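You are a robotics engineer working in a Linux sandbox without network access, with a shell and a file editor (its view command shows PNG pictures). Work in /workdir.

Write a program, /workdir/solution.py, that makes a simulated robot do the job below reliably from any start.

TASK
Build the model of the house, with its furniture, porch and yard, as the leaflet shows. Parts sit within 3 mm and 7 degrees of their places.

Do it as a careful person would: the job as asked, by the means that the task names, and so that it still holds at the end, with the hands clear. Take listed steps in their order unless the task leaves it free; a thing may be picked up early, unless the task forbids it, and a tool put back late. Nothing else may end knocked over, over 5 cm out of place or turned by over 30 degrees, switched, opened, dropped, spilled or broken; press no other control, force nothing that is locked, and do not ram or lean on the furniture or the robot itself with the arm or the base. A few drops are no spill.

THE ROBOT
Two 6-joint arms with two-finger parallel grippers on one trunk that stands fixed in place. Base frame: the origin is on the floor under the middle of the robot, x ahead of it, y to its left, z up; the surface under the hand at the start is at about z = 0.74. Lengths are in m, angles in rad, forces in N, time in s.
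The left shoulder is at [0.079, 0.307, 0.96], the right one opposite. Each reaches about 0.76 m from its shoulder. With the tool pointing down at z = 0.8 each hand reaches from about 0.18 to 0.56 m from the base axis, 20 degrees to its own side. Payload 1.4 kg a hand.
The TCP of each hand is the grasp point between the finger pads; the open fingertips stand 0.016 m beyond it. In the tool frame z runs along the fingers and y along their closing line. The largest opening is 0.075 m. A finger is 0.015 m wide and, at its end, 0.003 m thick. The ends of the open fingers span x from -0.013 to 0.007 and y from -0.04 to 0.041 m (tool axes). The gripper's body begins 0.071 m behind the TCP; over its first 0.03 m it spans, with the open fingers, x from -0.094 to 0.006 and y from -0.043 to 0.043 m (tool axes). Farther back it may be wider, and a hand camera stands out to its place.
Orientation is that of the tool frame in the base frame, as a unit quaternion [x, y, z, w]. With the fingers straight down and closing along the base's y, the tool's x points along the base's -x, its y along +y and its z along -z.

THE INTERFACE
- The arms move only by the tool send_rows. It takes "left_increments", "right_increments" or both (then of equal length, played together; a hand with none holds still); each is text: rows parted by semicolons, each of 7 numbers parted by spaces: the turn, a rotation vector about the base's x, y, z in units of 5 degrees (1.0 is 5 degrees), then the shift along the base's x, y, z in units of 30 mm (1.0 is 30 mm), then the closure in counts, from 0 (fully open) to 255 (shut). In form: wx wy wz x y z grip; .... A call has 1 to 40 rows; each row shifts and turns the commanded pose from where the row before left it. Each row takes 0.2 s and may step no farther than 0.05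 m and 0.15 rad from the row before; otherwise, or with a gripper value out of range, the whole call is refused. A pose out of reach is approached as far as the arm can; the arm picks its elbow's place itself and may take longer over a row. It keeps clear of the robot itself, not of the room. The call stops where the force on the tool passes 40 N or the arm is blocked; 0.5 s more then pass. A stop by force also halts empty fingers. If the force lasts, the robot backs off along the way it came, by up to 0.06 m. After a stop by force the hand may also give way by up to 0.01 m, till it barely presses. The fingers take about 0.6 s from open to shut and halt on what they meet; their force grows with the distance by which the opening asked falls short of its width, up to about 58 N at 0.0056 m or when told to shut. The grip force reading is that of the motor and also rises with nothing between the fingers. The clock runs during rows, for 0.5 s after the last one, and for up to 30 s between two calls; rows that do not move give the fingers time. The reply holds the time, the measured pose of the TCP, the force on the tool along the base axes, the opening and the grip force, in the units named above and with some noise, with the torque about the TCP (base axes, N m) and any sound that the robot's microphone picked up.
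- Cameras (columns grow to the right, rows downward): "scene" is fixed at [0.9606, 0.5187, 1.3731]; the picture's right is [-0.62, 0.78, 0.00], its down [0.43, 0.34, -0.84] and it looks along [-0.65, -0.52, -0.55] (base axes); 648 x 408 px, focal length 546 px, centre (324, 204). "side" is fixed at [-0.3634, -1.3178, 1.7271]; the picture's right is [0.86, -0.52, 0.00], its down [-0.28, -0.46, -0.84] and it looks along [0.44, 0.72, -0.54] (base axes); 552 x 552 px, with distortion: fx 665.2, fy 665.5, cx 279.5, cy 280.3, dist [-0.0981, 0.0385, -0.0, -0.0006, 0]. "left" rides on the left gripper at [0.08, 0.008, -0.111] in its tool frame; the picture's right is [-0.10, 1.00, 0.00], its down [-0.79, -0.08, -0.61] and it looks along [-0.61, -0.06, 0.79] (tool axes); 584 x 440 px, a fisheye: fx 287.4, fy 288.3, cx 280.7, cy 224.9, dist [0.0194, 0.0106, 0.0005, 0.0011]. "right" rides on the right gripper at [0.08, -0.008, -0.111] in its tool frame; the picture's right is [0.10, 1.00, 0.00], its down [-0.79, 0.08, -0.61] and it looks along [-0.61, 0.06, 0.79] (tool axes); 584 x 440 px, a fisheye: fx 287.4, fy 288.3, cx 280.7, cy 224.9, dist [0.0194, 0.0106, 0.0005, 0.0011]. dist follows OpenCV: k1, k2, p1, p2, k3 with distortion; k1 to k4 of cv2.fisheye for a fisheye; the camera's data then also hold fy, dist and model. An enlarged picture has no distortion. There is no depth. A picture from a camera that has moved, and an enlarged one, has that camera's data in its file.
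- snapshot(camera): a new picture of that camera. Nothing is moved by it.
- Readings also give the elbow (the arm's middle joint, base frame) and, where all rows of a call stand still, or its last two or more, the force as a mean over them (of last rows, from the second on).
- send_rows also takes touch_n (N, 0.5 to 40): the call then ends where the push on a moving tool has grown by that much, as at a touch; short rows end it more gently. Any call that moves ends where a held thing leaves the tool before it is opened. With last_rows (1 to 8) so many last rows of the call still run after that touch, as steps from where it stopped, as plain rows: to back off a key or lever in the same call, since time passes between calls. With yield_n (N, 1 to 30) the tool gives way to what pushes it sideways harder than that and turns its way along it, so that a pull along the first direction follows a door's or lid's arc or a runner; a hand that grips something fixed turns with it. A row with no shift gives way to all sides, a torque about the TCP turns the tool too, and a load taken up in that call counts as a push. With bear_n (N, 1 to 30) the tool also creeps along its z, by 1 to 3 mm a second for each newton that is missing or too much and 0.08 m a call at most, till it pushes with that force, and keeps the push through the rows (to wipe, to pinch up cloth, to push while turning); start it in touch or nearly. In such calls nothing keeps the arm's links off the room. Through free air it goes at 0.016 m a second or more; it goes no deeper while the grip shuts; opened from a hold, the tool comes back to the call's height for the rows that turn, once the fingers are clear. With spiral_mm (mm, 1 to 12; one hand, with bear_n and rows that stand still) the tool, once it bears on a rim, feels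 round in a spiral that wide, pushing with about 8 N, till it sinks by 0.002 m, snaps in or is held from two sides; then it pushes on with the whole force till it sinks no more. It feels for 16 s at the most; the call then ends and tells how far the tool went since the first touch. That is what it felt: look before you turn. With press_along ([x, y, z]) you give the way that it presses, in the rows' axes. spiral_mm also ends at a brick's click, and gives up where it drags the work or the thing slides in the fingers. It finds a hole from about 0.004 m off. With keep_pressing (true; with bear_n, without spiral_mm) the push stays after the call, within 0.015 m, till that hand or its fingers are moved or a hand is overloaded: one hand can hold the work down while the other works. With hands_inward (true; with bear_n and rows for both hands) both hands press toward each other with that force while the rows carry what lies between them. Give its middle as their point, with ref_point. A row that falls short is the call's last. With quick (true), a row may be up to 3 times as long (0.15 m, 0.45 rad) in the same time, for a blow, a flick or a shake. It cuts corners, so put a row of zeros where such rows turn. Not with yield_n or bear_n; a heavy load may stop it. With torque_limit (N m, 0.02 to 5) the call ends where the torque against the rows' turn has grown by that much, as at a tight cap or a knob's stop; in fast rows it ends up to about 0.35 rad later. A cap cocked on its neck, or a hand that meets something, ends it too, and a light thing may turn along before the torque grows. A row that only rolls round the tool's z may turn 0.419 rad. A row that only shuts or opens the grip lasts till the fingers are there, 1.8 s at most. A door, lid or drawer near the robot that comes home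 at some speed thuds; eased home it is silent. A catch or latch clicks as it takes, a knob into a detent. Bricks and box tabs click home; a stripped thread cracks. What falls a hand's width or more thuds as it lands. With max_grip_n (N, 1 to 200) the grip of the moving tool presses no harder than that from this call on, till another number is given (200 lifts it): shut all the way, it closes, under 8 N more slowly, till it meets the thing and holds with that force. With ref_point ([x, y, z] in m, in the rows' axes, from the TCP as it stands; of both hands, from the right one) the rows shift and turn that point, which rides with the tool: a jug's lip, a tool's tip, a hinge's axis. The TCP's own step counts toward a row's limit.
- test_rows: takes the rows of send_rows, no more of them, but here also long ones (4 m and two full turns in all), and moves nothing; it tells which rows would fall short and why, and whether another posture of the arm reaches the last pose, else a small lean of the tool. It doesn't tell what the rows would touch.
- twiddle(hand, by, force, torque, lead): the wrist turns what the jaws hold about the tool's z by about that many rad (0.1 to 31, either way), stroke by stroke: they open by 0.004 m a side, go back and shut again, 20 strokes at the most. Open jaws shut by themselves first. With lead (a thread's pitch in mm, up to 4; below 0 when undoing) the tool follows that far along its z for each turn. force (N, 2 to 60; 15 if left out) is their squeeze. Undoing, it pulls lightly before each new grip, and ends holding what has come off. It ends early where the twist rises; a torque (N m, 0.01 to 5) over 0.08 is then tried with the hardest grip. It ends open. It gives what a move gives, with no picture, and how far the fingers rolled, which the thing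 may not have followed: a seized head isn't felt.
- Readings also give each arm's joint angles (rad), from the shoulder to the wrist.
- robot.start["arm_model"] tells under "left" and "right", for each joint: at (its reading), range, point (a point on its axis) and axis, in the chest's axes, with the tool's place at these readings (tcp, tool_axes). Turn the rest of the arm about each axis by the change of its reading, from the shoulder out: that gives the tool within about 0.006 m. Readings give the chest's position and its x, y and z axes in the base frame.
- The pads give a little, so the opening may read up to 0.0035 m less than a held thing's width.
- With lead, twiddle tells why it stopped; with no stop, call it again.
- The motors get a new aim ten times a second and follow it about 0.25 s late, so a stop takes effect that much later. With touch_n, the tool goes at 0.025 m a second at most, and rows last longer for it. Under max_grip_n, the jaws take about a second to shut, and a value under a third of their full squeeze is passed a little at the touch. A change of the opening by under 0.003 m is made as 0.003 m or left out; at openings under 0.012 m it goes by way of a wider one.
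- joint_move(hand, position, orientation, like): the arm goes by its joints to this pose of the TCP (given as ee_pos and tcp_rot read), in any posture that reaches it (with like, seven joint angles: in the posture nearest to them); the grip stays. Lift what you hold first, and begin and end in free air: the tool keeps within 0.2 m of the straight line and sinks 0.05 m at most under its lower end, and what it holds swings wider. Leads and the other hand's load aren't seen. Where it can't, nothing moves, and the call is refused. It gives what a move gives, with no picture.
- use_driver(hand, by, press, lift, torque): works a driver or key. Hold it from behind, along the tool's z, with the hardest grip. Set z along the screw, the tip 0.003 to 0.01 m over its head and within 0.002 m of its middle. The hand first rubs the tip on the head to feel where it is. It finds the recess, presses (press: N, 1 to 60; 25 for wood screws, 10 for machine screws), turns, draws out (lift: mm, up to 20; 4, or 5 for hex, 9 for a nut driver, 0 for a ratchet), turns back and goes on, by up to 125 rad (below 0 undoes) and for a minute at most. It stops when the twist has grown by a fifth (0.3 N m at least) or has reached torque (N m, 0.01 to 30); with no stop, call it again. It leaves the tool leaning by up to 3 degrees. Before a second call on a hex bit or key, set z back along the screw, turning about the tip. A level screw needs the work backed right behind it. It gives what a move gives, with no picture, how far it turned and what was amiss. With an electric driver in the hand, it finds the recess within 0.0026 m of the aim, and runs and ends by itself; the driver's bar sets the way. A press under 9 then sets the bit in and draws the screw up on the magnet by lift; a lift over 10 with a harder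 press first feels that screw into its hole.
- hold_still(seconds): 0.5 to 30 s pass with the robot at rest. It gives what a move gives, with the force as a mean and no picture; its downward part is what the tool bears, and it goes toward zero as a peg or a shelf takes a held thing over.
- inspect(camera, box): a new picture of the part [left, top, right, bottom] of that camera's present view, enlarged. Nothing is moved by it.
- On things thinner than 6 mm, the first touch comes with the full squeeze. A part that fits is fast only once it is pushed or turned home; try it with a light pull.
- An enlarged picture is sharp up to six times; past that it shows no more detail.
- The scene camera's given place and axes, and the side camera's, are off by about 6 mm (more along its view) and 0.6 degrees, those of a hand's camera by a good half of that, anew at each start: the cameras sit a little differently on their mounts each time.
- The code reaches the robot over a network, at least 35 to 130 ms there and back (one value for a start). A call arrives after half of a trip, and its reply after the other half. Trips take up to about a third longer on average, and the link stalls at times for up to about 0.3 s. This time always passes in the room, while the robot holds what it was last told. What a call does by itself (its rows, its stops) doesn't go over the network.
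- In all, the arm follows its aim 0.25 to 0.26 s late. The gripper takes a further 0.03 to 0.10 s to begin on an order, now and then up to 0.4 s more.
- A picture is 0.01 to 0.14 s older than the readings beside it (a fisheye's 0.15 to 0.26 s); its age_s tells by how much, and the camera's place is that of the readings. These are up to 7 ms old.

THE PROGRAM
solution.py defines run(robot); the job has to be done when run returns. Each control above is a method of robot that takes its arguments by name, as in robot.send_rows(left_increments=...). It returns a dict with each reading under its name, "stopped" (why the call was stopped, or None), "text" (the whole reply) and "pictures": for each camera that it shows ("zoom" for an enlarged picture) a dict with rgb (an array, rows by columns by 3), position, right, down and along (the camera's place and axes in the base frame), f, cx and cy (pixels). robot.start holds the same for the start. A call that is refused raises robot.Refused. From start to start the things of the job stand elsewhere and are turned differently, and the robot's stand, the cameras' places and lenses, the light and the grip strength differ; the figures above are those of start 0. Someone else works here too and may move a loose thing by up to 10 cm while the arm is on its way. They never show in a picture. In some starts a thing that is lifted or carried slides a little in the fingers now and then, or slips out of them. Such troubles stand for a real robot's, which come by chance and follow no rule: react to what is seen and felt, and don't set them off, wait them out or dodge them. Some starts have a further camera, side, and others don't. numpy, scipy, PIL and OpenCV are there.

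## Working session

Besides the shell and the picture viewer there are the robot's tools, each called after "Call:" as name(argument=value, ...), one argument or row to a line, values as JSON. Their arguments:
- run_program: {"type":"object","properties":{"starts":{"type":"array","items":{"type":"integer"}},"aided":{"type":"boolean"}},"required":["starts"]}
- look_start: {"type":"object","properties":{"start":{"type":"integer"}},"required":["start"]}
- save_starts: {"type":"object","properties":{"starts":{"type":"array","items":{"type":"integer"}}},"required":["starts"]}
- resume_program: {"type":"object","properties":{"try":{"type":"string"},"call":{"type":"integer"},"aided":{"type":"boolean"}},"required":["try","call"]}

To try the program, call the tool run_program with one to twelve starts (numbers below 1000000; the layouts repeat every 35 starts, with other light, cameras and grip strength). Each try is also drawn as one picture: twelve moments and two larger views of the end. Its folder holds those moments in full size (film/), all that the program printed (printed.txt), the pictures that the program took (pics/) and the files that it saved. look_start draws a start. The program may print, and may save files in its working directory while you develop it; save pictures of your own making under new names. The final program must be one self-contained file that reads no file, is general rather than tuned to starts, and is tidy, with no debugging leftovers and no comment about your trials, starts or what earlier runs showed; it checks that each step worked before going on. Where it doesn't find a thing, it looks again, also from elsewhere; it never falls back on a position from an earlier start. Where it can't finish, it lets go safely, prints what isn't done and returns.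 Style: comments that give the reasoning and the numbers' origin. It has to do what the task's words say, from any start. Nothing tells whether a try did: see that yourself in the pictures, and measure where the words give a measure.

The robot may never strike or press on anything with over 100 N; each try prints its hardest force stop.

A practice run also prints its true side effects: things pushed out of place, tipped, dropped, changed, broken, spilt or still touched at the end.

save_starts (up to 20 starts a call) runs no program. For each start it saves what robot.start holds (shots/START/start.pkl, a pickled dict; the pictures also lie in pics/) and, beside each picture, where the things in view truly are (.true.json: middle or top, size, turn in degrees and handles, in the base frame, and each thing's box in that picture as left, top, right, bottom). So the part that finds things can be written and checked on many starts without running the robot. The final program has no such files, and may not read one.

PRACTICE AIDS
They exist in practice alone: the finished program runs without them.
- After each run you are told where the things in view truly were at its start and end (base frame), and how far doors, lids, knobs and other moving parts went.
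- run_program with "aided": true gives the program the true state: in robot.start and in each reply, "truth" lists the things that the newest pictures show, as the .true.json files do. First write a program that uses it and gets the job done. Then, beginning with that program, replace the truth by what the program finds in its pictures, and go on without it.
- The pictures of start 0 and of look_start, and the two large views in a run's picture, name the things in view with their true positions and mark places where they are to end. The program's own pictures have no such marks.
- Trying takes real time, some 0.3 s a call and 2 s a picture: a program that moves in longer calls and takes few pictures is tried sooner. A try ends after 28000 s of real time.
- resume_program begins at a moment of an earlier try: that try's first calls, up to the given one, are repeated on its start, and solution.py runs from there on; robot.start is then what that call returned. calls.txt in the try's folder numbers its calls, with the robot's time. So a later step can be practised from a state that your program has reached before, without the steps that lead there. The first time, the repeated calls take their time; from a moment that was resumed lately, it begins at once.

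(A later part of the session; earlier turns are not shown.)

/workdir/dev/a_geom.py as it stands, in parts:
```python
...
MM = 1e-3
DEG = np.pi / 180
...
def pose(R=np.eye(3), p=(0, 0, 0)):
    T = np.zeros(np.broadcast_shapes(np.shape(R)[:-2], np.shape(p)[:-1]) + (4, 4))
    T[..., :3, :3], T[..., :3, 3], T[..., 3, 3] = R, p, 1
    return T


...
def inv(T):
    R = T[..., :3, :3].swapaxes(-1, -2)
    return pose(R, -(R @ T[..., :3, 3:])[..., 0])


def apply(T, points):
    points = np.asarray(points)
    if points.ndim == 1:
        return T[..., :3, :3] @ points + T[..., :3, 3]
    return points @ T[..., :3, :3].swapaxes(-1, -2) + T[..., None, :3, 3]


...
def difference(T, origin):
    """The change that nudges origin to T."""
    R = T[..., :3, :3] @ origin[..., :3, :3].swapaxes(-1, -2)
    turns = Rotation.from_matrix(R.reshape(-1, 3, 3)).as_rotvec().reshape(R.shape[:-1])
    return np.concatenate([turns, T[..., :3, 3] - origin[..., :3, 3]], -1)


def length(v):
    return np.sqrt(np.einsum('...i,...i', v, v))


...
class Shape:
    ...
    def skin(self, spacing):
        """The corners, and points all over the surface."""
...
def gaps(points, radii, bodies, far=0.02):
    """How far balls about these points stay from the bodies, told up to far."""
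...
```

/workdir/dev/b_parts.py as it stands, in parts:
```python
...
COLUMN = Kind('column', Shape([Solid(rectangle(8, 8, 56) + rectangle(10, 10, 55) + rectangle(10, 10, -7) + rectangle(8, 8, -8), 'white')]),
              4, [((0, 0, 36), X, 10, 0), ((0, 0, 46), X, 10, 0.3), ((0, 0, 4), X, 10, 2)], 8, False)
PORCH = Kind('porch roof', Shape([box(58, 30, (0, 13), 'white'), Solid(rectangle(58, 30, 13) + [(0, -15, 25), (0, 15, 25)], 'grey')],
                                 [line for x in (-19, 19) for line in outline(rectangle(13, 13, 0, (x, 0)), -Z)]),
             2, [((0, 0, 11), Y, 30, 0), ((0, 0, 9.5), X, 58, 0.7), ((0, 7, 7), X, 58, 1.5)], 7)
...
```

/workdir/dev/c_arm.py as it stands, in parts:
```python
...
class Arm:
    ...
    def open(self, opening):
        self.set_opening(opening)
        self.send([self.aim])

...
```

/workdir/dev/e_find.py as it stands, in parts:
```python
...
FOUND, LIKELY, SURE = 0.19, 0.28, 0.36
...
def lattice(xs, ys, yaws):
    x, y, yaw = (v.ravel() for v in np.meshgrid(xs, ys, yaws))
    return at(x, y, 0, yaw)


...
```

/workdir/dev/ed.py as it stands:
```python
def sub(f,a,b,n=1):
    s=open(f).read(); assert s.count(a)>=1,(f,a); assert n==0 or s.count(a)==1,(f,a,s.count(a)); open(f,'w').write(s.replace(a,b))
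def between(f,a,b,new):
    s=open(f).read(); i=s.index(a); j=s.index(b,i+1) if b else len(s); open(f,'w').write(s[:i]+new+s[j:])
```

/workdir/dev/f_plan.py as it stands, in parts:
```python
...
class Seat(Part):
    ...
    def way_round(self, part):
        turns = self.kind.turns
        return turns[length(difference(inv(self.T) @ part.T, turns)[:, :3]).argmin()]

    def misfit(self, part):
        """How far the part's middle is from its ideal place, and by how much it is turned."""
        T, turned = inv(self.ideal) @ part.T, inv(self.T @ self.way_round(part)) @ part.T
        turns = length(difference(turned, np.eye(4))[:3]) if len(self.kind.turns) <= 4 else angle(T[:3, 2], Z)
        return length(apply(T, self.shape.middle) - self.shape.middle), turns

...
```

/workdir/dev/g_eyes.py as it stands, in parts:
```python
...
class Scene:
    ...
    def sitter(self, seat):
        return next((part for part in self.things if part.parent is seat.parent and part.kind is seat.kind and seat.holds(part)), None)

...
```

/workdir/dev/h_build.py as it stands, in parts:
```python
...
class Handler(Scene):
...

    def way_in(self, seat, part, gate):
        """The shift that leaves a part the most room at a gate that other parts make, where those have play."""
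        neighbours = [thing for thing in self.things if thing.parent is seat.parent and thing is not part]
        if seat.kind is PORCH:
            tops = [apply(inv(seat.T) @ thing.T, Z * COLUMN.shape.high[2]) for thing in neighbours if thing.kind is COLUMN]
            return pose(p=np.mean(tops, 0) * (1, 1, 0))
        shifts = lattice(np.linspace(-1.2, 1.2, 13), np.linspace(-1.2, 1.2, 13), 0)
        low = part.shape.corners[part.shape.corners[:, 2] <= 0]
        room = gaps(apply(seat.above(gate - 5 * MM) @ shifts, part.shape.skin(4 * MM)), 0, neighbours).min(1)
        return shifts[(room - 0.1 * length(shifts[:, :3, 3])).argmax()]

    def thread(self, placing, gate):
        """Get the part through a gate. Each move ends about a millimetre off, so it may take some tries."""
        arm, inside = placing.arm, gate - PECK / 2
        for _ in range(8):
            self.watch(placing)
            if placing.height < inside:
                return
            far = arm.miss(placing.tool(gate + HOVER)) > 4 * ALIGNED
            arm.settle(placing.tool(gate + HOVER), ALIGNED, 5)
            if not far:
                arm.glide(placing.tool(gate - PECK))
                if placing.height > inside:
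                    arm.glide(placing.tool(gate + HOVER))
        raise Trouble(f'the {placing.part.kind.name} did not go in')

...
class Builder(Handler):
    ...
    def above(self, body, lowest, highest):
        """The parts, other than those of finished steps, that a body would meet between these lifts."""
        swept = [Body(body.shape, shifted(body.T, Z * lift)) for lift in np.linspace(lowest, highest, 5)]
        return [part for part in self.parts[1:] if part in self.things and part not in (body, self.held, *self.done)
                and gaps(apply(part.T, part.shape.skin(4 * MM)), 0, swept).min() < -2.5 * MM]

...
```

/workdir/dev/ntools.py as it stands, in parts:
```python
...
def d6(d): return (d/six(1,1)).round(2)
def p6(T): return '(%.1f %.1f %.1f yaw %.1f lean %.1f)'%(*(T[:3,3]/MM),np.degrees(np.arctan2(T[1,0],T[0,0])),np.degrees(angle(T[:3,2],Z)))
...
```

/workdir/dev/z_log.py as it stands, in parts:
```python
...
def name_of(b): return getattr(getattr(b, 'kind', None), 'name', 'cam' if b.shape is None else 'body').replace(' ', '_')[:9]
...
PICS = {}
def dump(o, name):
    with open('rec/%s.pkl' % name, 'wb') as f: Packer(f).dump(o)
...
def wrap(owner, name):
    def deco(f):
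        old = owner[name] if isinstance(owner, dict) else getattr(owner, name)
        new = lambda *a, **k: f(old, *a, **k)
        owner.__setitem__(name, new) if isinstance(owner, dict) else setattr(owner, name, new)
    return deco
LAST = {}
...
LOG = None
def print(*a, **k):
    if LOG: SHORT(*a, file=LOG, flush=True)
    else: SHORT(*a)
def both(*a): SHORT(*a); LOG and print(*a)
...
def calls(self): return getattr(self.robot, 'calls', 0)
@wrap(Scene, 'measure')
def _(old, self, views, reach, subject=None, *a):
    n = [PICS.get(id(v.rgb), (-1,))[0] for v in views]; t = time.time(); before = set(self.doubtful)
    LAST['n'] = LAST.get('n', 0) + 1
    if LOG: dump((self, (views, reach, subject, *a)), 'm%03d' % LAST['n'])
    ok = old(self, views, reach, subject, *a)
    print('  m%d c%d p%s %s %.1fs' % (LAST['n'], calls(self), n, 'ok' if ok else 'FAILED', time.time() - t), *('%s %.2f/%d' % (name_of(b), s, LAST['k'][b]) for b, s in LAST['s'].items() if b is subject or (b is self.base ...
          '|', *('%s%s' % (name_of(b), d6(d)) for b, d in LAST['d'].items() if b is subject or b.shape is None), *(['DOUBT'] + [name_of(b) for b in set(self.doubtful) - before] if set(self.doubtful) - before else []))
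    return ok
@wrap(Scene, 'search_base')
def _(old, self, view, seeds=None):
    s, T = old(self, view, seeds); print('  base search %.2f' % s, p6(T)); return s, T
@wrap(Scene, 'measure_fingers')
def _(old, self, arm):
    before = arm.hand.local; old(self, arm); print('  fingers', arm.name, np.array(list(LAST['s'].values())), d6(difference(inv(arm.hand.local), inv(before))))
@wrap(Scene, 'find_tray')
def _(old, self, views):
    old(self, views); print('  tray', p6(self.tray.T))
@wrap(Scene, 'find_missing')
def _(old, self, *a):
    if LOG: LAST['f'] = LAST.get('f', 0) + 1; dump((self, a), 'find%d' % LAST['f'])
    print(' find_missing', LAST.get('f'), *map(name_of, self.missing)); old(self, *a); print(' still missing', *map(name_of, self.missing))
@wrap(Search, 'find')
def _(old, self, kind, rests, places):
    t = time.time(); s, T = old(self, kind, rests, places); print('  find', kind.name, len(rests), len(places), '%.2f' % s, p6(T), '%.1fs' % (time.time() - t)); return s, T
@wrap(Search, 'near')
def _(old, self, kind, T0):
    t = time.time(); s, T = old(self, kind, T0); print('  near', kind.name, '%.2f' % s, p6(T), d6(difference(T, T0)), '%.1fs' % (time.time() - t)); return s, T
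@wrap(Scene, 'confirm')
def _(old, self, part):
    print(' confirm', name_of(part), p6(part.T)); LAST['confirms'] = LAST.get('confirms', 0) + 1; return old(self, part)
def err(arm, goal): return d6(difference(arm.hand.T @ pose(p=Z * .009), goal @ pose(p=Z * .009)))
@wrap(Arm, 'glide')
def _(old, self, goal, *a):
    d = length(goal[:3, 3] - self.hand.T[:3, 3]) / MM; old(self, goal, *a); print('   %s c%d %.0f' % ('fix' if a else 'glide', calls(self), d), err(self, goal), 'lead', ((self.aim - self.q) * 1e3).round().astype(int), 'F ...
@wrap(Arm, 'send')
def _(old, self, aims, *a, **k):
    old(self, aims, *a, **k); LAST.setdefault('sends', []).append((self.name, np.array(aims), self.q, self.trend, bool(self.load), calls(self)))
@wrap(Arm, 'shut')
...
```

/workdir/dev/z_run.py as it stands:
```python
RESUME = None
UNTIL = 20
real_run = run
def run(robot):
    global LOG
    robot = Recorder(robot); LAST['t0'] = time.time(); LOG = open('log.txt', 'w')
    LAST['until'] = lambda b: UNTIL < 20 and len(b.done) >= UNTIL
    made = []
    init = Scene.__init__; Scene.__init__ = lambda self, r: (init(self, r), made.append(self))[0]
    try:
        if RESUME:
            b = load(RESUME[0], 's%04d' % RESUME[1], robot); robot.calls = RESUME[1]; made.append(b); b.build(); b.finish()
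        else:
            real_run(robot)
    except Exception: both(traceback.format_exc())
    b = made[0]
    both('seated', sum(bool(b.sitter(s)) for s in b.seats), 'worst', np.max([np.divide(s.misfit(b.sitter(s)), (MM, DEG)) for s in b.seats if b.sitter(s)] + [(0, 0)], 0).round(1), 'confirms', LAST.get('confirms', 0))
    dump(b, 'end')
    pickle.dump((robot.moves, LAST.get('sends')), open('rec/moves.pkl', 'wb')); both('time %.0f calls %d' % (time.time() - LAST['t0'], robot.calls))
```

```bash
cd /workdir/dev; cat > /tmp/e1.py <<'E'
exec(open('ed.py').read())
import re
s=open('b_parts.py').read(); s=re.sub(r'LEAFLET = Shape\(.*\n','',s); open('b_parts.py','w').write(s)
between('h_build.py',"    def way_in(","    def thread(",'''    def way_in(self, seat, part, gate):
        """The shift that gives a part room at a gate made by other parts, which stand as their play lets them."""
        neighbours = [thing for thing in self.things if thing.parent is seat.parent and thing is not part]
        if seat.kind is PORCH and gate:
            tops = [apply(inv(seat.T) @ thing.T, Z * COLUMN.shape.high[2]) for thing in neighbours if thing.kind is COLUMN]
            return pose(p=np.mean(tops, 0) * (1, 1, 0))
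        shifts = lattice(np.linspace(-1.2, 1.2, 13), np.linspace(-1.2, 1.2, 13), 0)
        room = gaps(apply(seat.above(gate - 5 * MM) @ shifts, part.shape.skin(4 * MM)), 0, neighbours, 1.5 * MM).min(1)
        return shifts[(room - 0.1 * length(shifts[:, :3, 3])).argmax()]

''')
between('z_log.py',"@wrap(Scene, 'measure')\ndef _(old, self, views, reach","@wrap(Scene, 'search_base')",'''@wrap(Scene, 'measure')
def _(old, self, views, subject=None, doubt=None, keep=(), reach=3 * MM):
    n = [PICS.get(id(v.rgb), (-1,))[0] for v in views]; t = time.time(); before = set(self.doubtful)
    LAST['n'] = LAST.get('n', 0) + 1
    if LOG: dump((self, (views, subject, doubt, keep, reach)), 'm%03d' % LAST['n'])
    ok = old(self, views, subject, doubt, keep, reach)
    print('  m%d c%d p%s %s %.1fs' % (LAST['n'], calls(self), n, 'ok' if ok else 'FAILED', time.time() - t), *('%s %.2f/%d' % (name_of(b), s, LAST['k'][b]) for b, s in LAST['s'].items() if b is subject or (b is self.base and s) or (LAST['k'][b] > 60 and s < .4)),
          '|', *('%s%s' % (name_of(b), d6(d)) for b, d in LAST['d'].items() if b is subject or b.shape is None), *(['DOUBT'] + ['%s:%.2f' % (name_of(b), self.doubts[b]) for b in set(self.doubtful) - before] if set(self.doubtful) - before else []))
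    return ok
@wrap(Scene, 'inspect')
def _(old, self):
    print(' INSPECT c%d' % calls(self)); LAST['refits'] = True
    try: old(self)
    finally: LAST['refits'] = False
@wrap(Scene, 'refit')
def _(old, self, views, part, doubt):
    T = part.T; s = old(self, views, part, doubt)
    if LAST.get('refits'): print('   refit', name_of(part), '%.2f' % s, d6(difference(part.T, T)), *('misfit %.1f %.1f' % tuple(np.divide(seat.misfit(part), (MM, DEG))) for seat in self.seats if self.sitter(seat) is part))
    return s
@wrap(Scene, 'find_leaflet')
def _(old, self, views):
    old(self, views); print('  leaflet', p6(inv(self.tray.T) @ self.leaflet.T), 'found' if self.leaflet.parent is None else 'NOT FOUND')
@wrap(Scene, 'check_holders')
def _(old, self, views):
    if LOG: dump((self, views), 'holders')
    old(self, views)
@wrap(Handler, 'way_in')
def _(old, self, *a):
    T = old(self, *a)
    if length(T[:3, 3]) > 1e-5: print('   way_in', (T[:3, 3] / MM).round(1))
    return T
@wrap(Handler, 'reseat')
def _(old, self, seat, part):
    m = lambda: '%.1f %.1f' % tuple(np.divide(seat.misfit(part), (MM, DEG)))
    both(' RESEAT c%d' % calls(self), name_of(part), m()); LAST['seat'] = seat, seat.way_round(part), part
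    try: old(self, seat, part)
    finally: LAST['seat'] = None; print('  result misfit', m())
''')
sub('z_log.py',"""    print(' confirm', name_of(part), p6(part.T)); LAST['confirms'] = LAST.get('confirms', 0) + 1; return old(self, part)""",
"""    print(' confirm', name_of(part), p6(part.T)); LAST['confirms'] = LAST.get('confirms', 0) + 1; LAST['refits'] = True
    try: r = old(self, part)
    finally: LAST['refits'] = False
    print('  there' if r else '  NOT THERE', 'seated' if part.seated else ''); return r""")
sub('z_log.py',"def _(old, self, *a):\n    ok = old(self, *a)\n    if LAST.get('seat')","def _(old, self, *a, **k):\n    ok = old(self, *a, **k)\n    if LAST.get('seat')")
sub('z_log.py',"    before = arm.hand.local; old(self, arm); print('  fingers', arm.name, np.array(list(LAST['s'].values())), d6(difference(inv(arm.hand.local), inv(before))))",
"    before = arm.hand.local; LAST['best'] = []; old(self, arm); print('  fingers', arm.name, np.array(LAST['best']), d6(difference(inv(arm.hand.local), inv(before))))\n@wrap(globals(), 'best_fit')\ndef _(old, *a):\n    s = old(*a); LAST.setdefault('best', []).append(s); return s")
sub('z_run.py',"LAST['until'] = lambda b: UNTIL < 20 and len(b.done) >= UNTIL","LAST['until'] = lambda b: UNTIL < 20 and len(b.done) >= UNTIL or robot.calls > MOST")
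sub('z_run.py',"UNTIL = 20\n","UNTIL = 20\nMOST = 2000\n")
sub('pl',"    elif l.startswith('STEP'): flush()","    elif l.startswith(('there','NOT THERE')): line+=' '+l\n    elif l.startswith('result'): line+=' m'+l.split('misfit')[1]\n    elif l.startswith(('INSPECT','RESEAT')): flush(); c0=c; line=l\n    elif l.startswith('STEP'): flush()")
E
python3 /tmp/e1.py; ./mk; cat n.py u4.py | head -60; cat ntools.py 2>/dev/null | head -50; df -h /workdir | tail -1; du -sh ../runs
```

```text
import os
for f in ['a_geom','b_parts','c_arm','d_fit','e_find','f_plan','g_eyes','h_build','z_log','ntools']:
    if os.path.exists('/workdir/dev/'+f+'.py'): exec(compile(open('/workdir/dev/'+f+'.py').read(),f+'.py','exec'))
if 'MM' not in globals(): exec(open('n.py').read())
use('u2.py')
def world(s):
    class R: start=start(s)
    b=Dry(R); B=true_bodies(s); b.tray.local=true_tray(s); b.things.append(b.tray); b.leaflet=Body(LEAFLET,np.eye(4),b.tray); b.unseen=[]
    def add(kind,T): b.place(next(p for p in b.parts if p.kind is kind and p not in b.things),T)
    for x in B:
        if x.kind is not TRAY:
            T=x.T
            if x.tilt>60:
                R=x.T[:3,:3]@(about(1,86*DEG) if x.kind is TABLE else about(0,-90*DEG)); c=x.middle; T=pose(R,c-R@x.shape.middle); T=shifted(T,Z*(.74-apply(T,x.shape.corners)[:,2].min()))
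            elif x.tilt>1: T=shifted(T,Z*.002)
            add(x.kind,T)
    for p in b.missing: add(p.kind,b.tray.T@SLOTS[{TREE:12,POT:11}.get(p.kind,12)][1])
    return b
class Dry(Builder):
    def perform(self,part,action,a,*m):
        if action=='take':
            a.load=part; a.opening=m[1]-MM; tool=part.T@m[0]; part.parent=a.hand; part.local=inv(m[0]); self.txt+=a.name[0].upper()+'%.0f'%(angle(tool[:3,2],-Z)/DEG)+('' if part.kind is self.want else '['+part.kind.name+']')
        elif action=='put':
            a.load=None; tool=m[0].T@m[1]@inv(part.local); self.place(part,m[0].T@m[1]); self.txt+='>%.0f'%(angle(tool[:3,2],-Z)/DEG)+'*'*(m[0] not in self.seats)
        else:
            a.load=None; b=m[1]; b.load=part; b.opening=m[3]-MM; part.parent=b.hand; part.local=inv(m[2]); self.txt+='=PASS'+b.name[0]
def simulate(s,verbose=False,b=None):
    b=b or world(s); line=[]
    for seat in b.seats:
        b.txt=''; b.want=seat.kind; t=time.time()
        for _ in range(10):
            if b.sitter(seat): break
            try: b.advance(seat)
            except Trouble as e: b.txt+='FAIL'; break
        if not b.sitter(seat):
            b.txt+='!!'
            for a in b.arms: a.load=None
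            b.place(next(p for p in b.parts if p.kind is seat.kind and p not in b.done),seat.T)
        if verbose or any(k in b.txt for k in ('*','!!','PASS')): line.append('%s:%s(%.0fs)'%(seat.kind.name.replace(' ','')[:8],b.txt,time.time()-t))
    print(s,*line,flush=True)
if __name__=='__main__':
    for s in map(int,sys.argv[2:]) if len(sys.argv)>2 else range(35): simulate(s,int(sys.argv[1]))
import pickle,json,glob,sys,time
np.set_printoptions(precision=3,suppress=True,linewidth=170)
def draw(view,bodies,others=None,scale=2,crop=None,col=(255,0,255),sp=3,gain=1):
    im=cv2.resize(view.rgb,None,fx=scale,fy=scale,interpolation=cv2.INTER_CUBIC if scale>=1 else cv2.INTER_AREA)
    if gain!=1: im=(255*(im/255.)**(1/gain)).astype(np.uint8)
    for b in bodies:
        P,_=view.edges_of(b,bodies if others is None else others,sp)
        if len(P):
            for u in (view.project(apply(b.T,P))+.5)*scale-.5: cv2.circle(im,tuple(np.round(u*16).astype(int)),11,col,-1,cv2.LINE_AA,4)
    if crop is not None: im=im[max(0,int(crop[1]*scale)):int(crop[3]*scale),max(0,int(crop[0]*scale)):int(crop[2]*scale)]
    return im
def show(ims,cols=3,name='a'):
    h=max(i.shape[0] for i in ims); w=max(i.shape[1] for i in ims); rows=-(-len(ims)//cols)
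    o=np.zeros((h*rows,w*min(cols,len(ims)),3),np.uint8)
    for k,i in enumerate(ims): o[k//cols*h:k//cols*h+i.shape[0],k%cols*w:k%cols*w+i.shape[1]]=i
    cv2.imwrite(f'/workdir/v/{name}.png',o[...,::-1])
def label(im,t):
    im=np.ascontiguousarray(im); cv2.putText(im,str(t),(3,14),0,.45,(0,0,0),3); cv2.putText(im,str(t),(3,14),0,.45,(255,255,0),1); return im
def d6(d): return (d/six(1,1)).round(2)
def p6(T): return '(%.1f %.1f %.1f yaw %.1f lean %.1f)'%(*(T[:3,3]/MM),np.degrees(np.arctan2(T[1,0],T[0,0])),np.degrees(angle(T[:3,2],Z)))
def truth(s):
    D={}
    for f in glob.glob(f'/workdir/shots/{s%35}/pics/*.true.json'):
        for t in json.load(open(f))['things']: D[(t['name'],tuple(t['centre']))]=t
    return list(D.values())
def start(s): return pickle.load(open(f'/workdir/shots/{s}/start.pkl','rb'))
def ortho(view,T,ur,vr,S=6,grid=10,gain=1.0):
    u=np.arange(ur[0],ur[1],1/S); v=np.arange(vr[1],vr[0],-1/S); U,V=np.meshgrid(u,v)
    px=view.project(apply(T,np.stack([U,V,0*U],-1)*MM)).astype(np.float32)
    im=cv2.remap(view.rgb,px,None,cv2.INTER_CUBIC); im=(255*(im/255.)**(1/gain)).astype(np.uint8); o=im.copy()
    for a in range(-600,600,grid):
        if ur[0]<=a<ur[1]: x=int(round((a-ur[0])*S)); cv2.line(o,(x,0),(x,o.shape[0]),(0,255,255),1); cv2.putText(im,str(a),(x+2,12),0,.4,(255,255,0),1); cv2.putText(o,str(a),(x+2,12),0,.4,(255,255,0),1)
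        if vr[0]<a<=vr[1]: y=int(round((vr[1]-a)*S)); cv2.line(o,(0,y),(o.shape[1],y),(0,255,255),1); cv2.putText(im,str(a),(2,y-2),0,.4,(255,255,0),1); cv2.putText(o,str(a),(2,y-2),0,.4,(255,255,0),1)
    return cv2.addWeighted(im,.7,o,.3,0)
def frame(u,v,o=(0,0,0)): return pose(np.c_[u,v,np.cross(u,v)],np.array(o)*MM)
KINDS=list(dict.fromkeys(s[0] for s in STEPS))
def use(f): exec(compile(open('/workdir/dev/'+f).read().rsplit("\nif __name__",1)[0],f,'exec'),globals())
def faces(matches,shape,blur=.7*MM,minw=8):
    """least squares outward shift of each plane of shape"""
    n=len(shape.planes); H=np.eye(n)/(2*MM)**2; g=np.zeros(n); W=np.zeros(n)
    for m in matches:
        if m.body.shape is not shape: continue
        r,w,world,normal=m.terms(blur); on=np.abs(m.points@shape.planes[:,:3].T+shape.planes[:,3])<.02*MM
        own=np.maximum.reduceat(m.points@shape.planes[:,:3].T+shape.planes[:,3],shape.first,axis=1)<.02*MM
        on&=np.repeat(own,np.diff(np.r_[shape.first,n]),axis=1)
        J=on*(normal@m.body.T[:3,:3]@shape.planes[:,:3].T); ww=4*w*min(1,60/m.count)
        H+=J.T@(J*ww[:,None]); g+=J.T@(r*ww); W+=(on*w[:,None]).sum(0)
    d=-np.linalg.solve(H,g); sd=np.sqrt(np.diag(np.linalg.inv(H)))
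    for k,f in enumerate(shape.first):
        out=[]
/dev/vda        252G  4.6G   77G   6% /
2.9G	../runs
```

Call:
run_program(
  starts=[0,5,6,9],
)

```text
start 0: the program ran to its end; ended at 4087 s after 1771 calls; force stops 0; side effects: none; picture: runs/024_start0/film.png
truly, at the start (base frame, m): model lawn base middle [0.345, -0.031, 0.76], turned -94.0 degrees; brick doorway wall middle [0.245, 0.2, 0.788], turned -90.0 degrees; long brick wall middle [0.335, 0.2, 0.788], turned -90.0 degrees; short brick wall middle [0.44, 0.135, 0.788], turned 0.0 degrees; short brick wall middle [0.44, 0.225, 0.788], turned 0.0 degrees; long blue wall middle [0.2, 0.2, 0.788], turned -90.0 degrees; long blue wall middle [0.29, 0.2, 0.788], turned -90.0 degrees; short blue wall middle [0.44, 0.18, 0.788], turned 0.0 degrees; short blue wall middle [0.44, 0.27, 0.788], turned 0.0 degrees; tiny dining table middle [0.215, 0.335, 0.764], turned -90.0 degrees; tiny sofa middle [0.314, 0.432, 0.755], turned 177.0 degrees; tiny bed middle [0.295, 0.365, 0.764], turned 99.0 degrees; porch column middle [0.47, -0.44, 0.785], turned -90.0 degrees; porch column middle [0.26, -0.44, 0.785], turned -90.0 degrees; porch roof middle [0.432, 0.313, 0.761], turned -170.0 degrees; model tree middle [0.315, -0.44, 0.786], turned -90.0 degrees
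truly, at the end (base frame, m): model lawn base middle [0.345, -0.031, 0.76], turned -94.0 degrees; brick doorway wall middle [0.317, -0.029, 0.798], turned -94.0 degrees; long brick wall middle [0.425, -0.037, 0.798], turned -94.0 degrees; short brick wall middle [0.368, -0.105, 0.798], turned -4.0 degrees; short brick wall middle [0.378, 0.039, 0.798], turned -4.0 degrees; long blue wall middle [0.494, -0.054, 0.76], turned -120.0 degrees; long blue wall middle [0.322, -0.029, 0.871], turned -94.0 degrees; short blue wall middle [0.358, -0.205, 0.752], turned 5.0 degrees; short blue wall middle [0.44, 0.225, 0.788], turned 0.0 degrees; tiny dining table middle [0.371, -0.065, 0.778], turned 86.0 degrees; tiny sofa middle [0.387, -0.006, 0.778], turned -94.0 degrees; tiny bed middle [0.371, -0.075, 0.851], turned -93.0 degrees; porch column middle [0.292, -0.047, 0.795], turned -4.0 degrees; porch column middle [0.295, -0.008, 0.795], turned -4.0 degrees; porch roof middle [0.293, -0.028, 0.833], turned 87.0 degrees; model tree middle [0.286, 0.073, 0.796], turned 64.0 degrees
TROUBLE c496 step 9 the porch roof did not go in
 RESEAT c624 long_bric 2.4 2.9
 RESEAT c737 upper_flo 2.2 0.4
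 RESEAT c892 short_bri 2.3 8.6
 RESEAT c892 short_bri 2.3 8.6
 RESEAT c892 short_bri 2.3 8.6
TROUBLE c1001 step 19 the right arm stopped: a pose was out of reach
TROUBLE c1031 step 20 the chimney pot does not go down
 RESEAT c1069 roof 3.9 0.8
TROUBLE c1073 step 20 the roof does not show before the left hand
TROUBLE c1118 step 19 the right arm stopped: a pose was out of reach
TROUBLE c1229 step 16 the fingers missed the short blue wall
 RESEAT c1292 short_bri 3.0 3.7
 RESEAT c1292 short_bri 3.0 3.7
 RESEAT c1292 short_bri 3.0 3.7
TROUBLE c1364 step 6 the bed does not show in the left hand
TROUBLE c1491 step 6 the short brick wall did not go in
 RESEAT c1533 tree 3.4 7.3
TROUBLE c1672 step 16 no grasp brings the long blue wall to its place
TROUBLE c1705 step 16 no grasp brings the long blue wall to its place
TROUBLE c1713 step 16 no grasp brings the long blue wall to its place
TROUBLE c1721 step 16 no grasp brings the long blue wall to its place
TROUBLE c1729 step 16 no grasp brings the long blue wall to its place
TROUBLE c1737 step 16 no grasp brings the long blue wall to its place
TROUBLE c1745 step 16 no grasp brings the long blue wall to its place
TROUBLE c1753 step 16 no grasp brings the long blue wall to its place
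TROUBLE c1761 step 16 no grasp brings the long blue wall to its place
TROUBLE c1769 step 16 no grasp brings the long blue wall to its place
seated 15 worst [3.  3.7] confirms 36
time 2681 calls 1771

start 5: the program ran to its end; ended at 2326 s after 1102 calls; force stops 0; side effects: none; picture: runs/024_start5/film.png
truly, at the start (base frame, m): model lawn base middle [0.395, -0.1, 0.76], turned -90.0 degrees; brick doorway wall middle [0.295, 0.15, 0.788], turned -90.0 degrees; long brick wall middle [0.385, 0.15, 0.788], turned -90.0 degrees; short brick wall middle [0.49, 0.085, 0.788], turned 0.0 degrees; short brick wall middle [0.49, 0.175, 0.788], turned 0.0 degrees; long blue wall middle [0.25, 0.15, 0.788], turned -90.0 degrees; long blue wall middle [0.34, 0.15, 0.788], turned -90.0 degrees; short blue wall middle [0.49, 0.13, 0.788], turned 0.0 degrees; short blue wall middle [0.49, 0.22, 0.788], turned 0.0 degrees; tiny dining table middle [0.265, 0.285, 0.764], turned -90.0 degrees; tiny sofa middle [0.485, 0.39, 0.755], turned -159.0 degrees; tiny bed middle [0.377, 0.385, 0.755], turned -26.0 degrees; porch column middle [0.52, -0.49, 0.785], turned -90.0 degrees; porch column middle [0.31, -0.49, 0.785], turned -90.0 degrees; porch roof middle [0.593, 0.269, 0.757], turned -121.0 degrees; model tree middle [0.373, -0.432, 0.782], turned 1.0 degrees
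truly, at the end (base frame, m): model lawn base middle [0.395, -0.1, 0.76], turned -90.0 degrees; brick doorway wall middle [0.371, -0.1, 0.798], turned -90.0 degrees; long brick wall middle [0.475, -0.1, 0.798], turned -90.0 degrees; short brick wall middle [0.423, -0.172, 0.798], turned 0.0 degrees; short brick wall middle [0.423, -0.028, 0.798], turned 0.0 degrees; long blue wall middle [0.479, -0.1, 0.871], turned -90.0 degrees; long blue wall middle [0.371, -0.101, 0.871], turned -90.0 degrees; short blue wall middle [0.423, -0.028, 0.871], turned 0.0 degrees; short blue wall middle [0.423, -0.173, 0.871], turned 0.0 degrees; tiny dining table middle [0.423, -0.132, 0.778], turned -90.0 degrees; tiny sofa middle [0.435, -0.072, 0.778], turned -89.0 degrees; tiny bed middle [0.424, -0.143, 0.851], turned -90.0 degrees; porch column middle [0.343, -0.119, 0.795], turned 0.0 degrees; porch column middle [0.343, -0.081, 0.795], turned 0.0 degrees; porch roof middle [0.343, -0.1, 0.833], turned -90.0 degrees; model tree middle [0.329, 0.0, 0.796], turned 105.0 degrees
 RESEAT c609 column 0.5 5.4
 RESEAT c609 column 0.5 5.4
 RESEAT c609 column 0.5 5.4
 RESEAT c907 roof 2.9 0.4
TROUBLE c959 step 20 the chimney pot does not go down
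TROUBLE c1014 step 20 the chimney pot does not go down
 RESEAT c1055 roof 2.9 2.2
 RESEAT c1100 long_blue 4.5 5.9
 RESEAT c1100 long_blue 4.5 5.9
 RESEAT c1100 long_blue 4.5 5.9
seated 20 worst [4.5 5.9] confirms 15
time 1685 calls 1102

start 6: the program ran to its end; ended at 2013 s after 912 calls; force stops 0; side effects: none; picture: runs/024_start6/film.png
truly, at the start (base frame, m): model lawn base middle [0.359, -0.015, 0.76], turned -12.0 degrees; brick doorway wall middle [0.245, 0.2, 0.788], turned -90.0 degrees; long brick wall middle [0.335, 0.2, 0.788], turned -90.0 degrees; short brick wall middle [0.44, 0.135, 0.788], turned 0.0 degrees; short brick wall middle [0.44, 0.225, 0.788], turned 0.0 degrees; long blue wall middle [0.2, 0.2, 0.788], turned -90.0 degrees; long blue wall middle [0.29, 0.2, 0.788], turned -90.0 degrees; short blue wall middle [0.44, 0.18, 0.788], turned 0.0 degrees; short blue wall middle [0.44, 0.27, 0.788], turned 0.0 degrees; tiny dining table middle [0.241, 0.398, 0.764], turned -111.0 degrees; tiny sofa middle [0.491, 0.435, 0.755], turned 27.0 degrees; tiny bed middle [0.403, 0.306, 0.764], turned 85.0 degrees; porch column middle [0.47, -0.44, 0.785], turned -90.0 degrees; porch column middle [0.26, -0.44, 0.785], turned -90.0 degrees; porch roof middle [0.402, 0.38, 0.761], turned -43.0 degrees; model tree middle [0.315, -0.44, 0.786], turned -90.0 degrees
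truly, at the end (base frame, m): model lawn base middle [0.359, -0.015, 0.76], turned -12.0 degrees; brick doorway wall middle [0.354, -0.039, 0.798], turned -12.0 degrees; long brick wall middle [0.376, 0.063, 0.798], turned -12.0 degrees; short brick wall middle [0.435, -0.003, 0.798], turned -102.0 degrees; short brick wall middle [0.295, 0.027, 0.798], turned -102.0 degrees; long blue wall middle [0.376, 0.063, 0.871], turned 168.0 degrees; long blue wall middle [0.354, -0.04, 0.871], turned -12.0 degrees; short blue wall middle [0.436, -0.003, 0.871], turned -102.0 degrees; short blue wall middle [0.294, 0.027, 0.871], turned -102.0 degrees; tiny dining table middle [0.396, 0.005, 0.778], turned 168.0 degrees; tiny sofa middle [0.34, 0.03, 0.778], turned -12.0 degrees; tiny bed middle [0.407, 0.004, 0.851], turned -12.0 degrees; porch column middle [0.367, -0.07, 0.795], turned -12.0 degrees; porch column middle [0.329, -0.062, 0.795], turned -102.0 degrees; porch roof middle [0.348, -0.066, 0.833], turned 168.0 degrees; model tree middle [0.247, -0.058, 0.796], turned -101.0 degrees
 RESEAT c761 short_bri 0.9 8.3
 RESEAT c761 short_bri 0.9 8.3
 RESEAT c761 short_bri 0.9 8.3
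 RESEAT c830 roof 2.7 2.4
 RESEAT c851 roof 3.5 1.3
 RESEAT c871 roof 3.2 0.7
 RESEAT c890 chimney_p 5.9 4.6
seated 20 worst [2.3 8.5] confirms 9
time 1443 calls 912

start 9: the program ran to its end; ended at 2183 s after 1021 calls; force stops 0; side effects: none; picture: runs/024_start9/film.png
truly, at the start (base frame, m): model lawn base middle [0.395, -0.1, 0.76], turned -90.0 degrees; brick doorway wall middle [0.295, 0.15, 0.788], turned -90.0 degrees; long brick wall middle [0.385, 0.15, 0.788], turned -90.0 degrees; short brick wall middle [0.49, 0.085, 0.788], turned 0.0 degrees; short brick wall middle [0.49, 0.175, 0.788], turned 0.0 degrees; long blue wall middle [0.25, 0.15, 0.788], turned -90.0 degrees; long blue wall middle [0.34, 0.15, 0.788], turned -90.0 degrees; short blue wall middle [0.49, 0.13, 0.788], turned 0.0 degrees; short blue wall middle [0.49, 0.22, 0.788], turned 0.0 degrees; tiny dining table middle [0.285, 0.342, 0.764], turned -171.0 degrees; tiny sofa middle [0.417, 0.294, 0.764], turned 104.0 degrees; tiny bed middle [0.465, 0.383, 0.755], turned 100.0 degrees; porch column middle [0.52, -0.49, 0.785], turned -90.0 degrees; porch column middle [0.31, -0.49, 0.785], turned -90.0 degrees; porch roof middle [0.349, 0.367, 0.758], turned -100.0 degrees; model tree middle [0.373, -0.38, 0.782], turned -163.0 degrees
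truly, at the end (base frame, m): model lawn base middle [0.395, -0.1, 0.76], turned -90.0 degrees; brick doorway wall middle [0.371, -0.1, 0.798], turned -90.0 degrees; long brick wall middle [0.475, -0.1, 0.798], turned -90.0 degrees; short brick wall middle [0.423, -0.172, 0.798], turned 0.0 degrees; short brick wall middle [0.423, -0.028, 0.798], turned 0.0 degrees; long blue wall middle [0.476, -0.1, 0.871], turned -91.0 degrees; long blue wall middle [0.372, -0.1, 0.871], turned -90.0 degrees; short blue wall middle [0.424, -0.172, 0.871], turned -1.0 degrees; short blue wall middle [0.425, -0.028, 0.871], turned 0.0 degrees; tiny dining table middle [0.423, -0.132, 0.778], turned -90.0 degrees; tiny sofa middle [0.435, -0.072, 0.778], turned -89.0 degrees; tiny bed middle [0.424, -0.142, 0.851], turned -90.0 degrees; porch column middle [0.343, -0.119, 0.795], turned -1.0 degrees; porch column middle [0.343, -0.081, 0.795], turned 0.0 degrees; porch roof middle [0.343, -0.1, 0.833], turned 90.0 degrees; model tree middle [0.329, 0.0, 0.796], turned -126.0 degrees
TROUBLE c188 step 1 the sofa did not go in
 RESEAT c902 short_bri 0.5 6.6
 RESEAT c902 short_bri 0.5 6.6
 RESEAT c902 short_bri 0.5 6.6
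 RESEAT c902 long_blue 3.3 8.1
 RESEAT c954 roof 2.5 0.7
 RESEAT c1019 short_bri 1.6 6.7
 RESEAT c1019 short_bri 1.6 6.7
 RESEAT c1019 short_bri 1.6 6.7
seated 20 worst [1.7 6.7] confirms 9
time 1506 calls 1021
```

View /workdir/runs/024_start9/film.png

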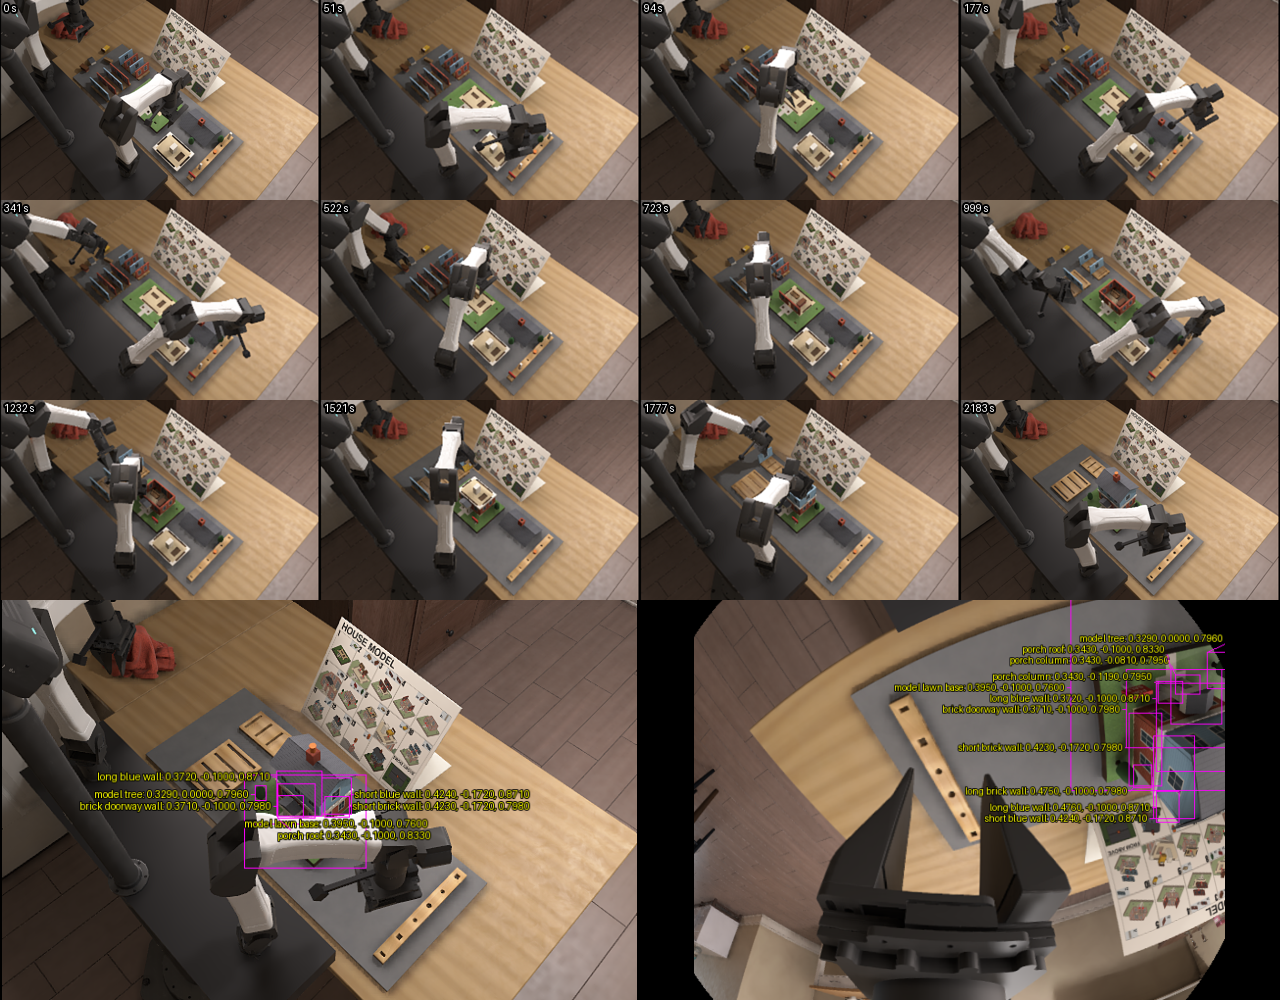

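```bash
cd /workdir/dev; ./pl 024_start9 | uniq; ./lg 024_start9 0 200 'fingers|leaflet|tray|missing'
```

```text
  confirm porch_roo 0.58 [-13.3 5.5 -1.6 -0.6 -0.7 4.1] there
  confirm roof 0.53 [0 -1.4 0.7 2.8 0.1 -2.2] there
  confirm upper_flo 0.69 [-0.3 -0.1 -0.2 4.6 30.5 0.2] there
  confirm tree 0.68 [1.5 -0.3 0.7 -0.3 0.7 0.4] there
  confirm tree 0.58 [-0.5 0.2 32.8 -0.7 -1.4 0.8] there
  confirm table 0.52 [-0.5 1.9 -0.3 -0.3 -0.4 -0.1] there
  confirm bed 0.65 [-0.6 0.8 0.2 -0.6 -0.6 0.3] there
  confirm sofa 0.48 [-1.1 1.6 -1.1 -0.4 -0.4 0.1] there
T96 l sofa L2 shut 49.7 30.7 [-0.1 0.1 -0.1 -0.4 0.2 -1.5]
P102 l sofa SPOT L0 m 0.6 0.8 [-0.9 -0.1 0.2 1.3 2 19.1] [0.8 -0.4 -0.1 -0.1 -0.6 2.9] [-0.7 -0.1 -0.3 -0.2 -0.6 0.1]
T117 r sofa L1 shut 49.7 33.1 [-0.1 0.1 0 -0.9 -0.3 -2.9]
P127 r sofa L0 [0.9 0.2 0.2 -0.7 0.2 4.5] [-0.7 0.1 0.1 -1.7 -0.6 12.2] [0 0.2 -0.3 0.2 2 9.5]
  ! c188 step 1 the sofa did not go in
P188 r sofa L0 m 1.2 1.3 [0.1 0.2 -0.1 -0.9 0.1 12.6] [-1.9 0.3 0.3 0.3 0.3 1.1] [-0.3 0.8 0.9 0.1 0.4 -1.1]
T205 l table L0 shut 25.2 32.0 [-0.2 0.5 -0.3 -1.7 -0.6 -2.1]
P212 l table SPOT L0 m 1.0 0.5 [-0.5 -0.5 -0.1 0.3 -1.1 30.9] [0.2 -0.1 0 0 0 3.9] [0 -0.4 0.3 0.1 -1 0.2]
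T231 r table L0 shut 25.2 31.4 [0.1 0 0 0 0.3 -0.1]
P238 r table L0 m 0.4 0.3 [0 -0.1 -0.1 -0.3 -0.1 10.2] [0.2 0.1 0.3 -0.2 0 3.8] [-0.1 0.2 0.3 0 0.1 -0.4]
T283 r doorway_w L10 shut 5.5 29.8 [0 -0.1 -0.1 0.8 0.8 -0.2]
P291 r doorway_w L10 m 0.5 0.2 [0.2 -0.1 0.1 0.3 -0.6 11.4] [0 0 0.1 -0.2 -0.2 2.3] [-0.2 0 -0.1 0.3 -0.4 0 ]
T308 r long_bric L30 shut 5.3 30.8 [-0.1 0 0 0.3 0.6 -1 ]
P316 r long_bric L30 m 0.4 0.5 [0.1 0 0.1 0.5 0.3 11.8] [0.6 -0.3 0.4 0.5 0.9 0.6] [0.5 -0.1 0.1 0.4 0.1 0 ]
T339 r short_bri L30 shut 5.3 30.2 [-0.1 0 0.1 0.1 -0.7 0.3]
P350 r short_bri L30 m 0.2 0.4 [0 0.1 -0.2 -0.9 -0.3 7.9] [0 -0.4 -0.2 0.3 -0.2 3.6] [-0.3 0 0.1 0.1 -0.1 0.1]
T384 l short_bri L20 shut 5.3 31.2 [0 -0.2 -0.3 0.5 -0.1 -0.2]
P394 l short_bri L20 m 0.5 1.2 [0 0.3 0.1 -0.6 -0.4 11.6] [0.1 -0.1 -0.3 0.8 0 1.5] [0.4 0.4 -1 0.1 0.5 0.1]
T432 r column L0 shut 9.1 32.9 [-0.1 0 0.1 0.3 -0.3 -0.5]
P438 r column L0 m 0.5 0.6 [-0.2 0.3 0.2 -0.6 0.5 12.3] [0.1 -0.1 0.2 -0.1 0.1 3.1] [-0.1 0.1 0.6 -0.4 -0.3 -0.1]
T457 r column L10 shut 9.1 33.5 [-0.1 -0.3 -0.1 2.1 -0.7 3.3]
P468 r column L10 m 0.2 0.3 [-0.1 0.1 -0.1 0.2 0 5.4] [0.1 0 0.1 -0.2 -0.2 3.9] [0.1 -0.2 0.2 -0.1 0.1 -0.1]
T494 l porch_roo L2 shut 29.5 30.2 [0 0 0.2 -0.3 -0.2 -0.5]
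P503 l porch_roo L10 m 0.5 0.2 [-0.2 0.1 -0.4 -0.8 -1.3 8.9] [0.1 -0.1 0 -0.4 0.1 1.1] [0 0 -0.2 -0.3 0 0.4]
T528 r sign L0 shut 4.3 31.3 [0.1 -0.2 -0.2 0.3 -0.4 -0.1]
P537 r sign L0 m 0.5 0.7 [-0.2 -0.1 -0.4 -0.1 -0.6 12.6] [-0.1 -0.3 0 -0.1 0.1 2.7] [-0.4 0 0.6 0 -0.6 0.2]
T555 r tree L0 shut 24.7 31.3 [-0.2 0.1 -0.1 -1.9 0.3 -2 ]
P562 r tree L0 m 0.9 0.5 [0 -0.3 1.7 -0.7 -0.4 8.5] [-0.4 0.6 -1.6 0.6 -0.4 3.2] [0 0.5 2.7 0.4 -0.2 0.6]
T605 r tree L0 shut 25.0 29.8 [0.2 -0.2 -0.2 -0.2 0.3 -1.1]
P612 r tree L0 m 1.0 0.3 [-0.1 0 -0.8 -1.4 -0.3 11.4] [0 0.1 -0.3 -0.4 -0.6 3.7] [0.2 -0.2 1.6 -0.2 -0.1 0.9]
INSPECT c632
T645 r upper_flo L10 shut 31.7 30.7 [0 -0.2 -0.2 0.3 0 0.3]
P652 r upper_flo L10 m 0.8 0.1 [0.2 -0.1 0.2 0.3 -1 10.7] [0.1 -0.2 -0.1 0.5 0.2 3.7] [0.1 0 -0.1 -0.6 0.4 0.4]
T674 l bed L21 shut 48.5 30.1 [0 0.1 -0.2 -0.3 0 0 ]
P684 l bed SPOT L20 m 2.3 1.5 [-0.2 1.9 0.4 -3.3 1.7 64.2] [-0.1 0.5 0.2 0.6 -0.7 4.3] [0.4 1.5 0.2 2.1 0.4 0.3]
T699 r bed L2 shut 48.2 31.7 [0 0 0 -0.4 -0.4 0.2]
P711 r bed L0 m 0.7 0.2 [-0.4 1 0 -0.6 -1.1 12 ] [0.1 0.1 0.2 -0.3 -0.2 1.4] [0.2 0.1 0.1 0 0.1 0.1]
T732 r long_blue L20 shut 5.3 31.0 [-0.1 0.1 0 -0.3 -0.5 -2.4]
P743 r long_blue L20 m 0.7 0.2 [-0.5 0.2 -0.1 0.1 -0.2 11.6] [-0.1 -0.1 -0.2 0.4 -0.2 2.3] [0.1 0 0 0.4 0.4 0 ]
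T761 r long_blue L20 shut 5.3 31.0 [0.1 -0.4 0.2 -0.4 1.6 0.1]
P770 r long_blue L20 m 1.0 0.1 [0 -0.3 0.1 1.1 -1.4 13.3] [0.3 -0.3 0 0.2 0.5 1.1] [0 0 0 -0.2 -0.1 0.1]
T791 r short_blu L40 shut 5.3 31.2 [0.1 0 0 -0.5 -0.6 1.4]
P803 r short_blu L40 m 1.7 2.3 [-0.4 0.8 -2.3 -0.4 -1.5 8.7] [0.1 -0.3 0.6 0.4 -0.3 2.1] [2.3 -0.1 -0.4 0.3 2.5 0.3]
T834 l short_blu L30 shut 5.3 31.4 [0 0.1 -0.2 0.1 -0.7 0.4]
P842 l short_blu L30 m 1.2 0.4 [-0.1 -0.1 0.1 0 -0.1 8.3] [-0.3 -0.1 0 -0.2 0.1 3.1] [-0.4 0 0 -0.1 0.1 0.1]
INSPECT c881
RESEAT c902 short_bri 0.5 6.6 m 0.5 6.6
RESEAT c902 long_blue 3.3 8.1 shut 5.3 31.7 [0 0 0.1 0 0 -0.1] m 0.9 0.2 [7.2 -0.5 -0.2 0.2 -0.5 0.7] [6.9 0.1 -0.2 0.6 -0.8 0.8] [0 0 0.2 0 -0.3 0.3]
T922 r roof L20 shut 23.8 33.4 [0 0 0.1 0.1 0.1 -0.2]
P929 r roof L20 m 2.5 0.7 [0.3 0 0.4 -2.2 -0.6 10.6] [0 0.1 0.3 0.7 -1 3 ] [-0.3 -0.5 -0.4 0.5 0.5 -2.2]
RESEAT c954 roof 2.5 0.7 shut 23.8 33.0 [0 0 -0.1 0.1 0.2 -0.1] m 2.2 0.6 [-0.3 -0.2 -0.2 0.3 0 -1.9] [-0.2 0.1 0.1 0.8 0.8 -2.2] [-0.6 0 0 -0.1 -0.9 -2.3]
T968 r chimney_p L20 shut 14.9 30.0 [-0.1 -0.1 0.2 0.1 -0.1 0.1]
P979 r chimney_p L20 m 0.7 3.9 [0.2 -0.7 0.3 -0.1 0.9 10.4] [-3.9 0.4 -0.6 -0.5 -0.8 2 ] [-4.7 1.4 0.2 0.5 0.1 0.5]
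INSPECT c1001
  confirm short_bri 0.55 [-8.7 -2.4 2.1 2.3 -3.3 -2 ] there seated
RESEAT c1019 short_bri 1.6 6.7 m 1.6 6.7
  fingers left [0.66] [-0.1 -0.3 -0.1 -0.7 -0.5 3.6]
  fingers right [0.62] [0 0 0.2 -0.4 0 -1.4]
  tray (371.2 -102.2 749.5 yaw -1.1 lean 0.0)
  leaflet (234.9 49.9 -9.5 yaw -1.4 lean 0.1) found
 find_missing 1 roof upper_flo porch_roo tree tree table bed sofa
 still missing
```

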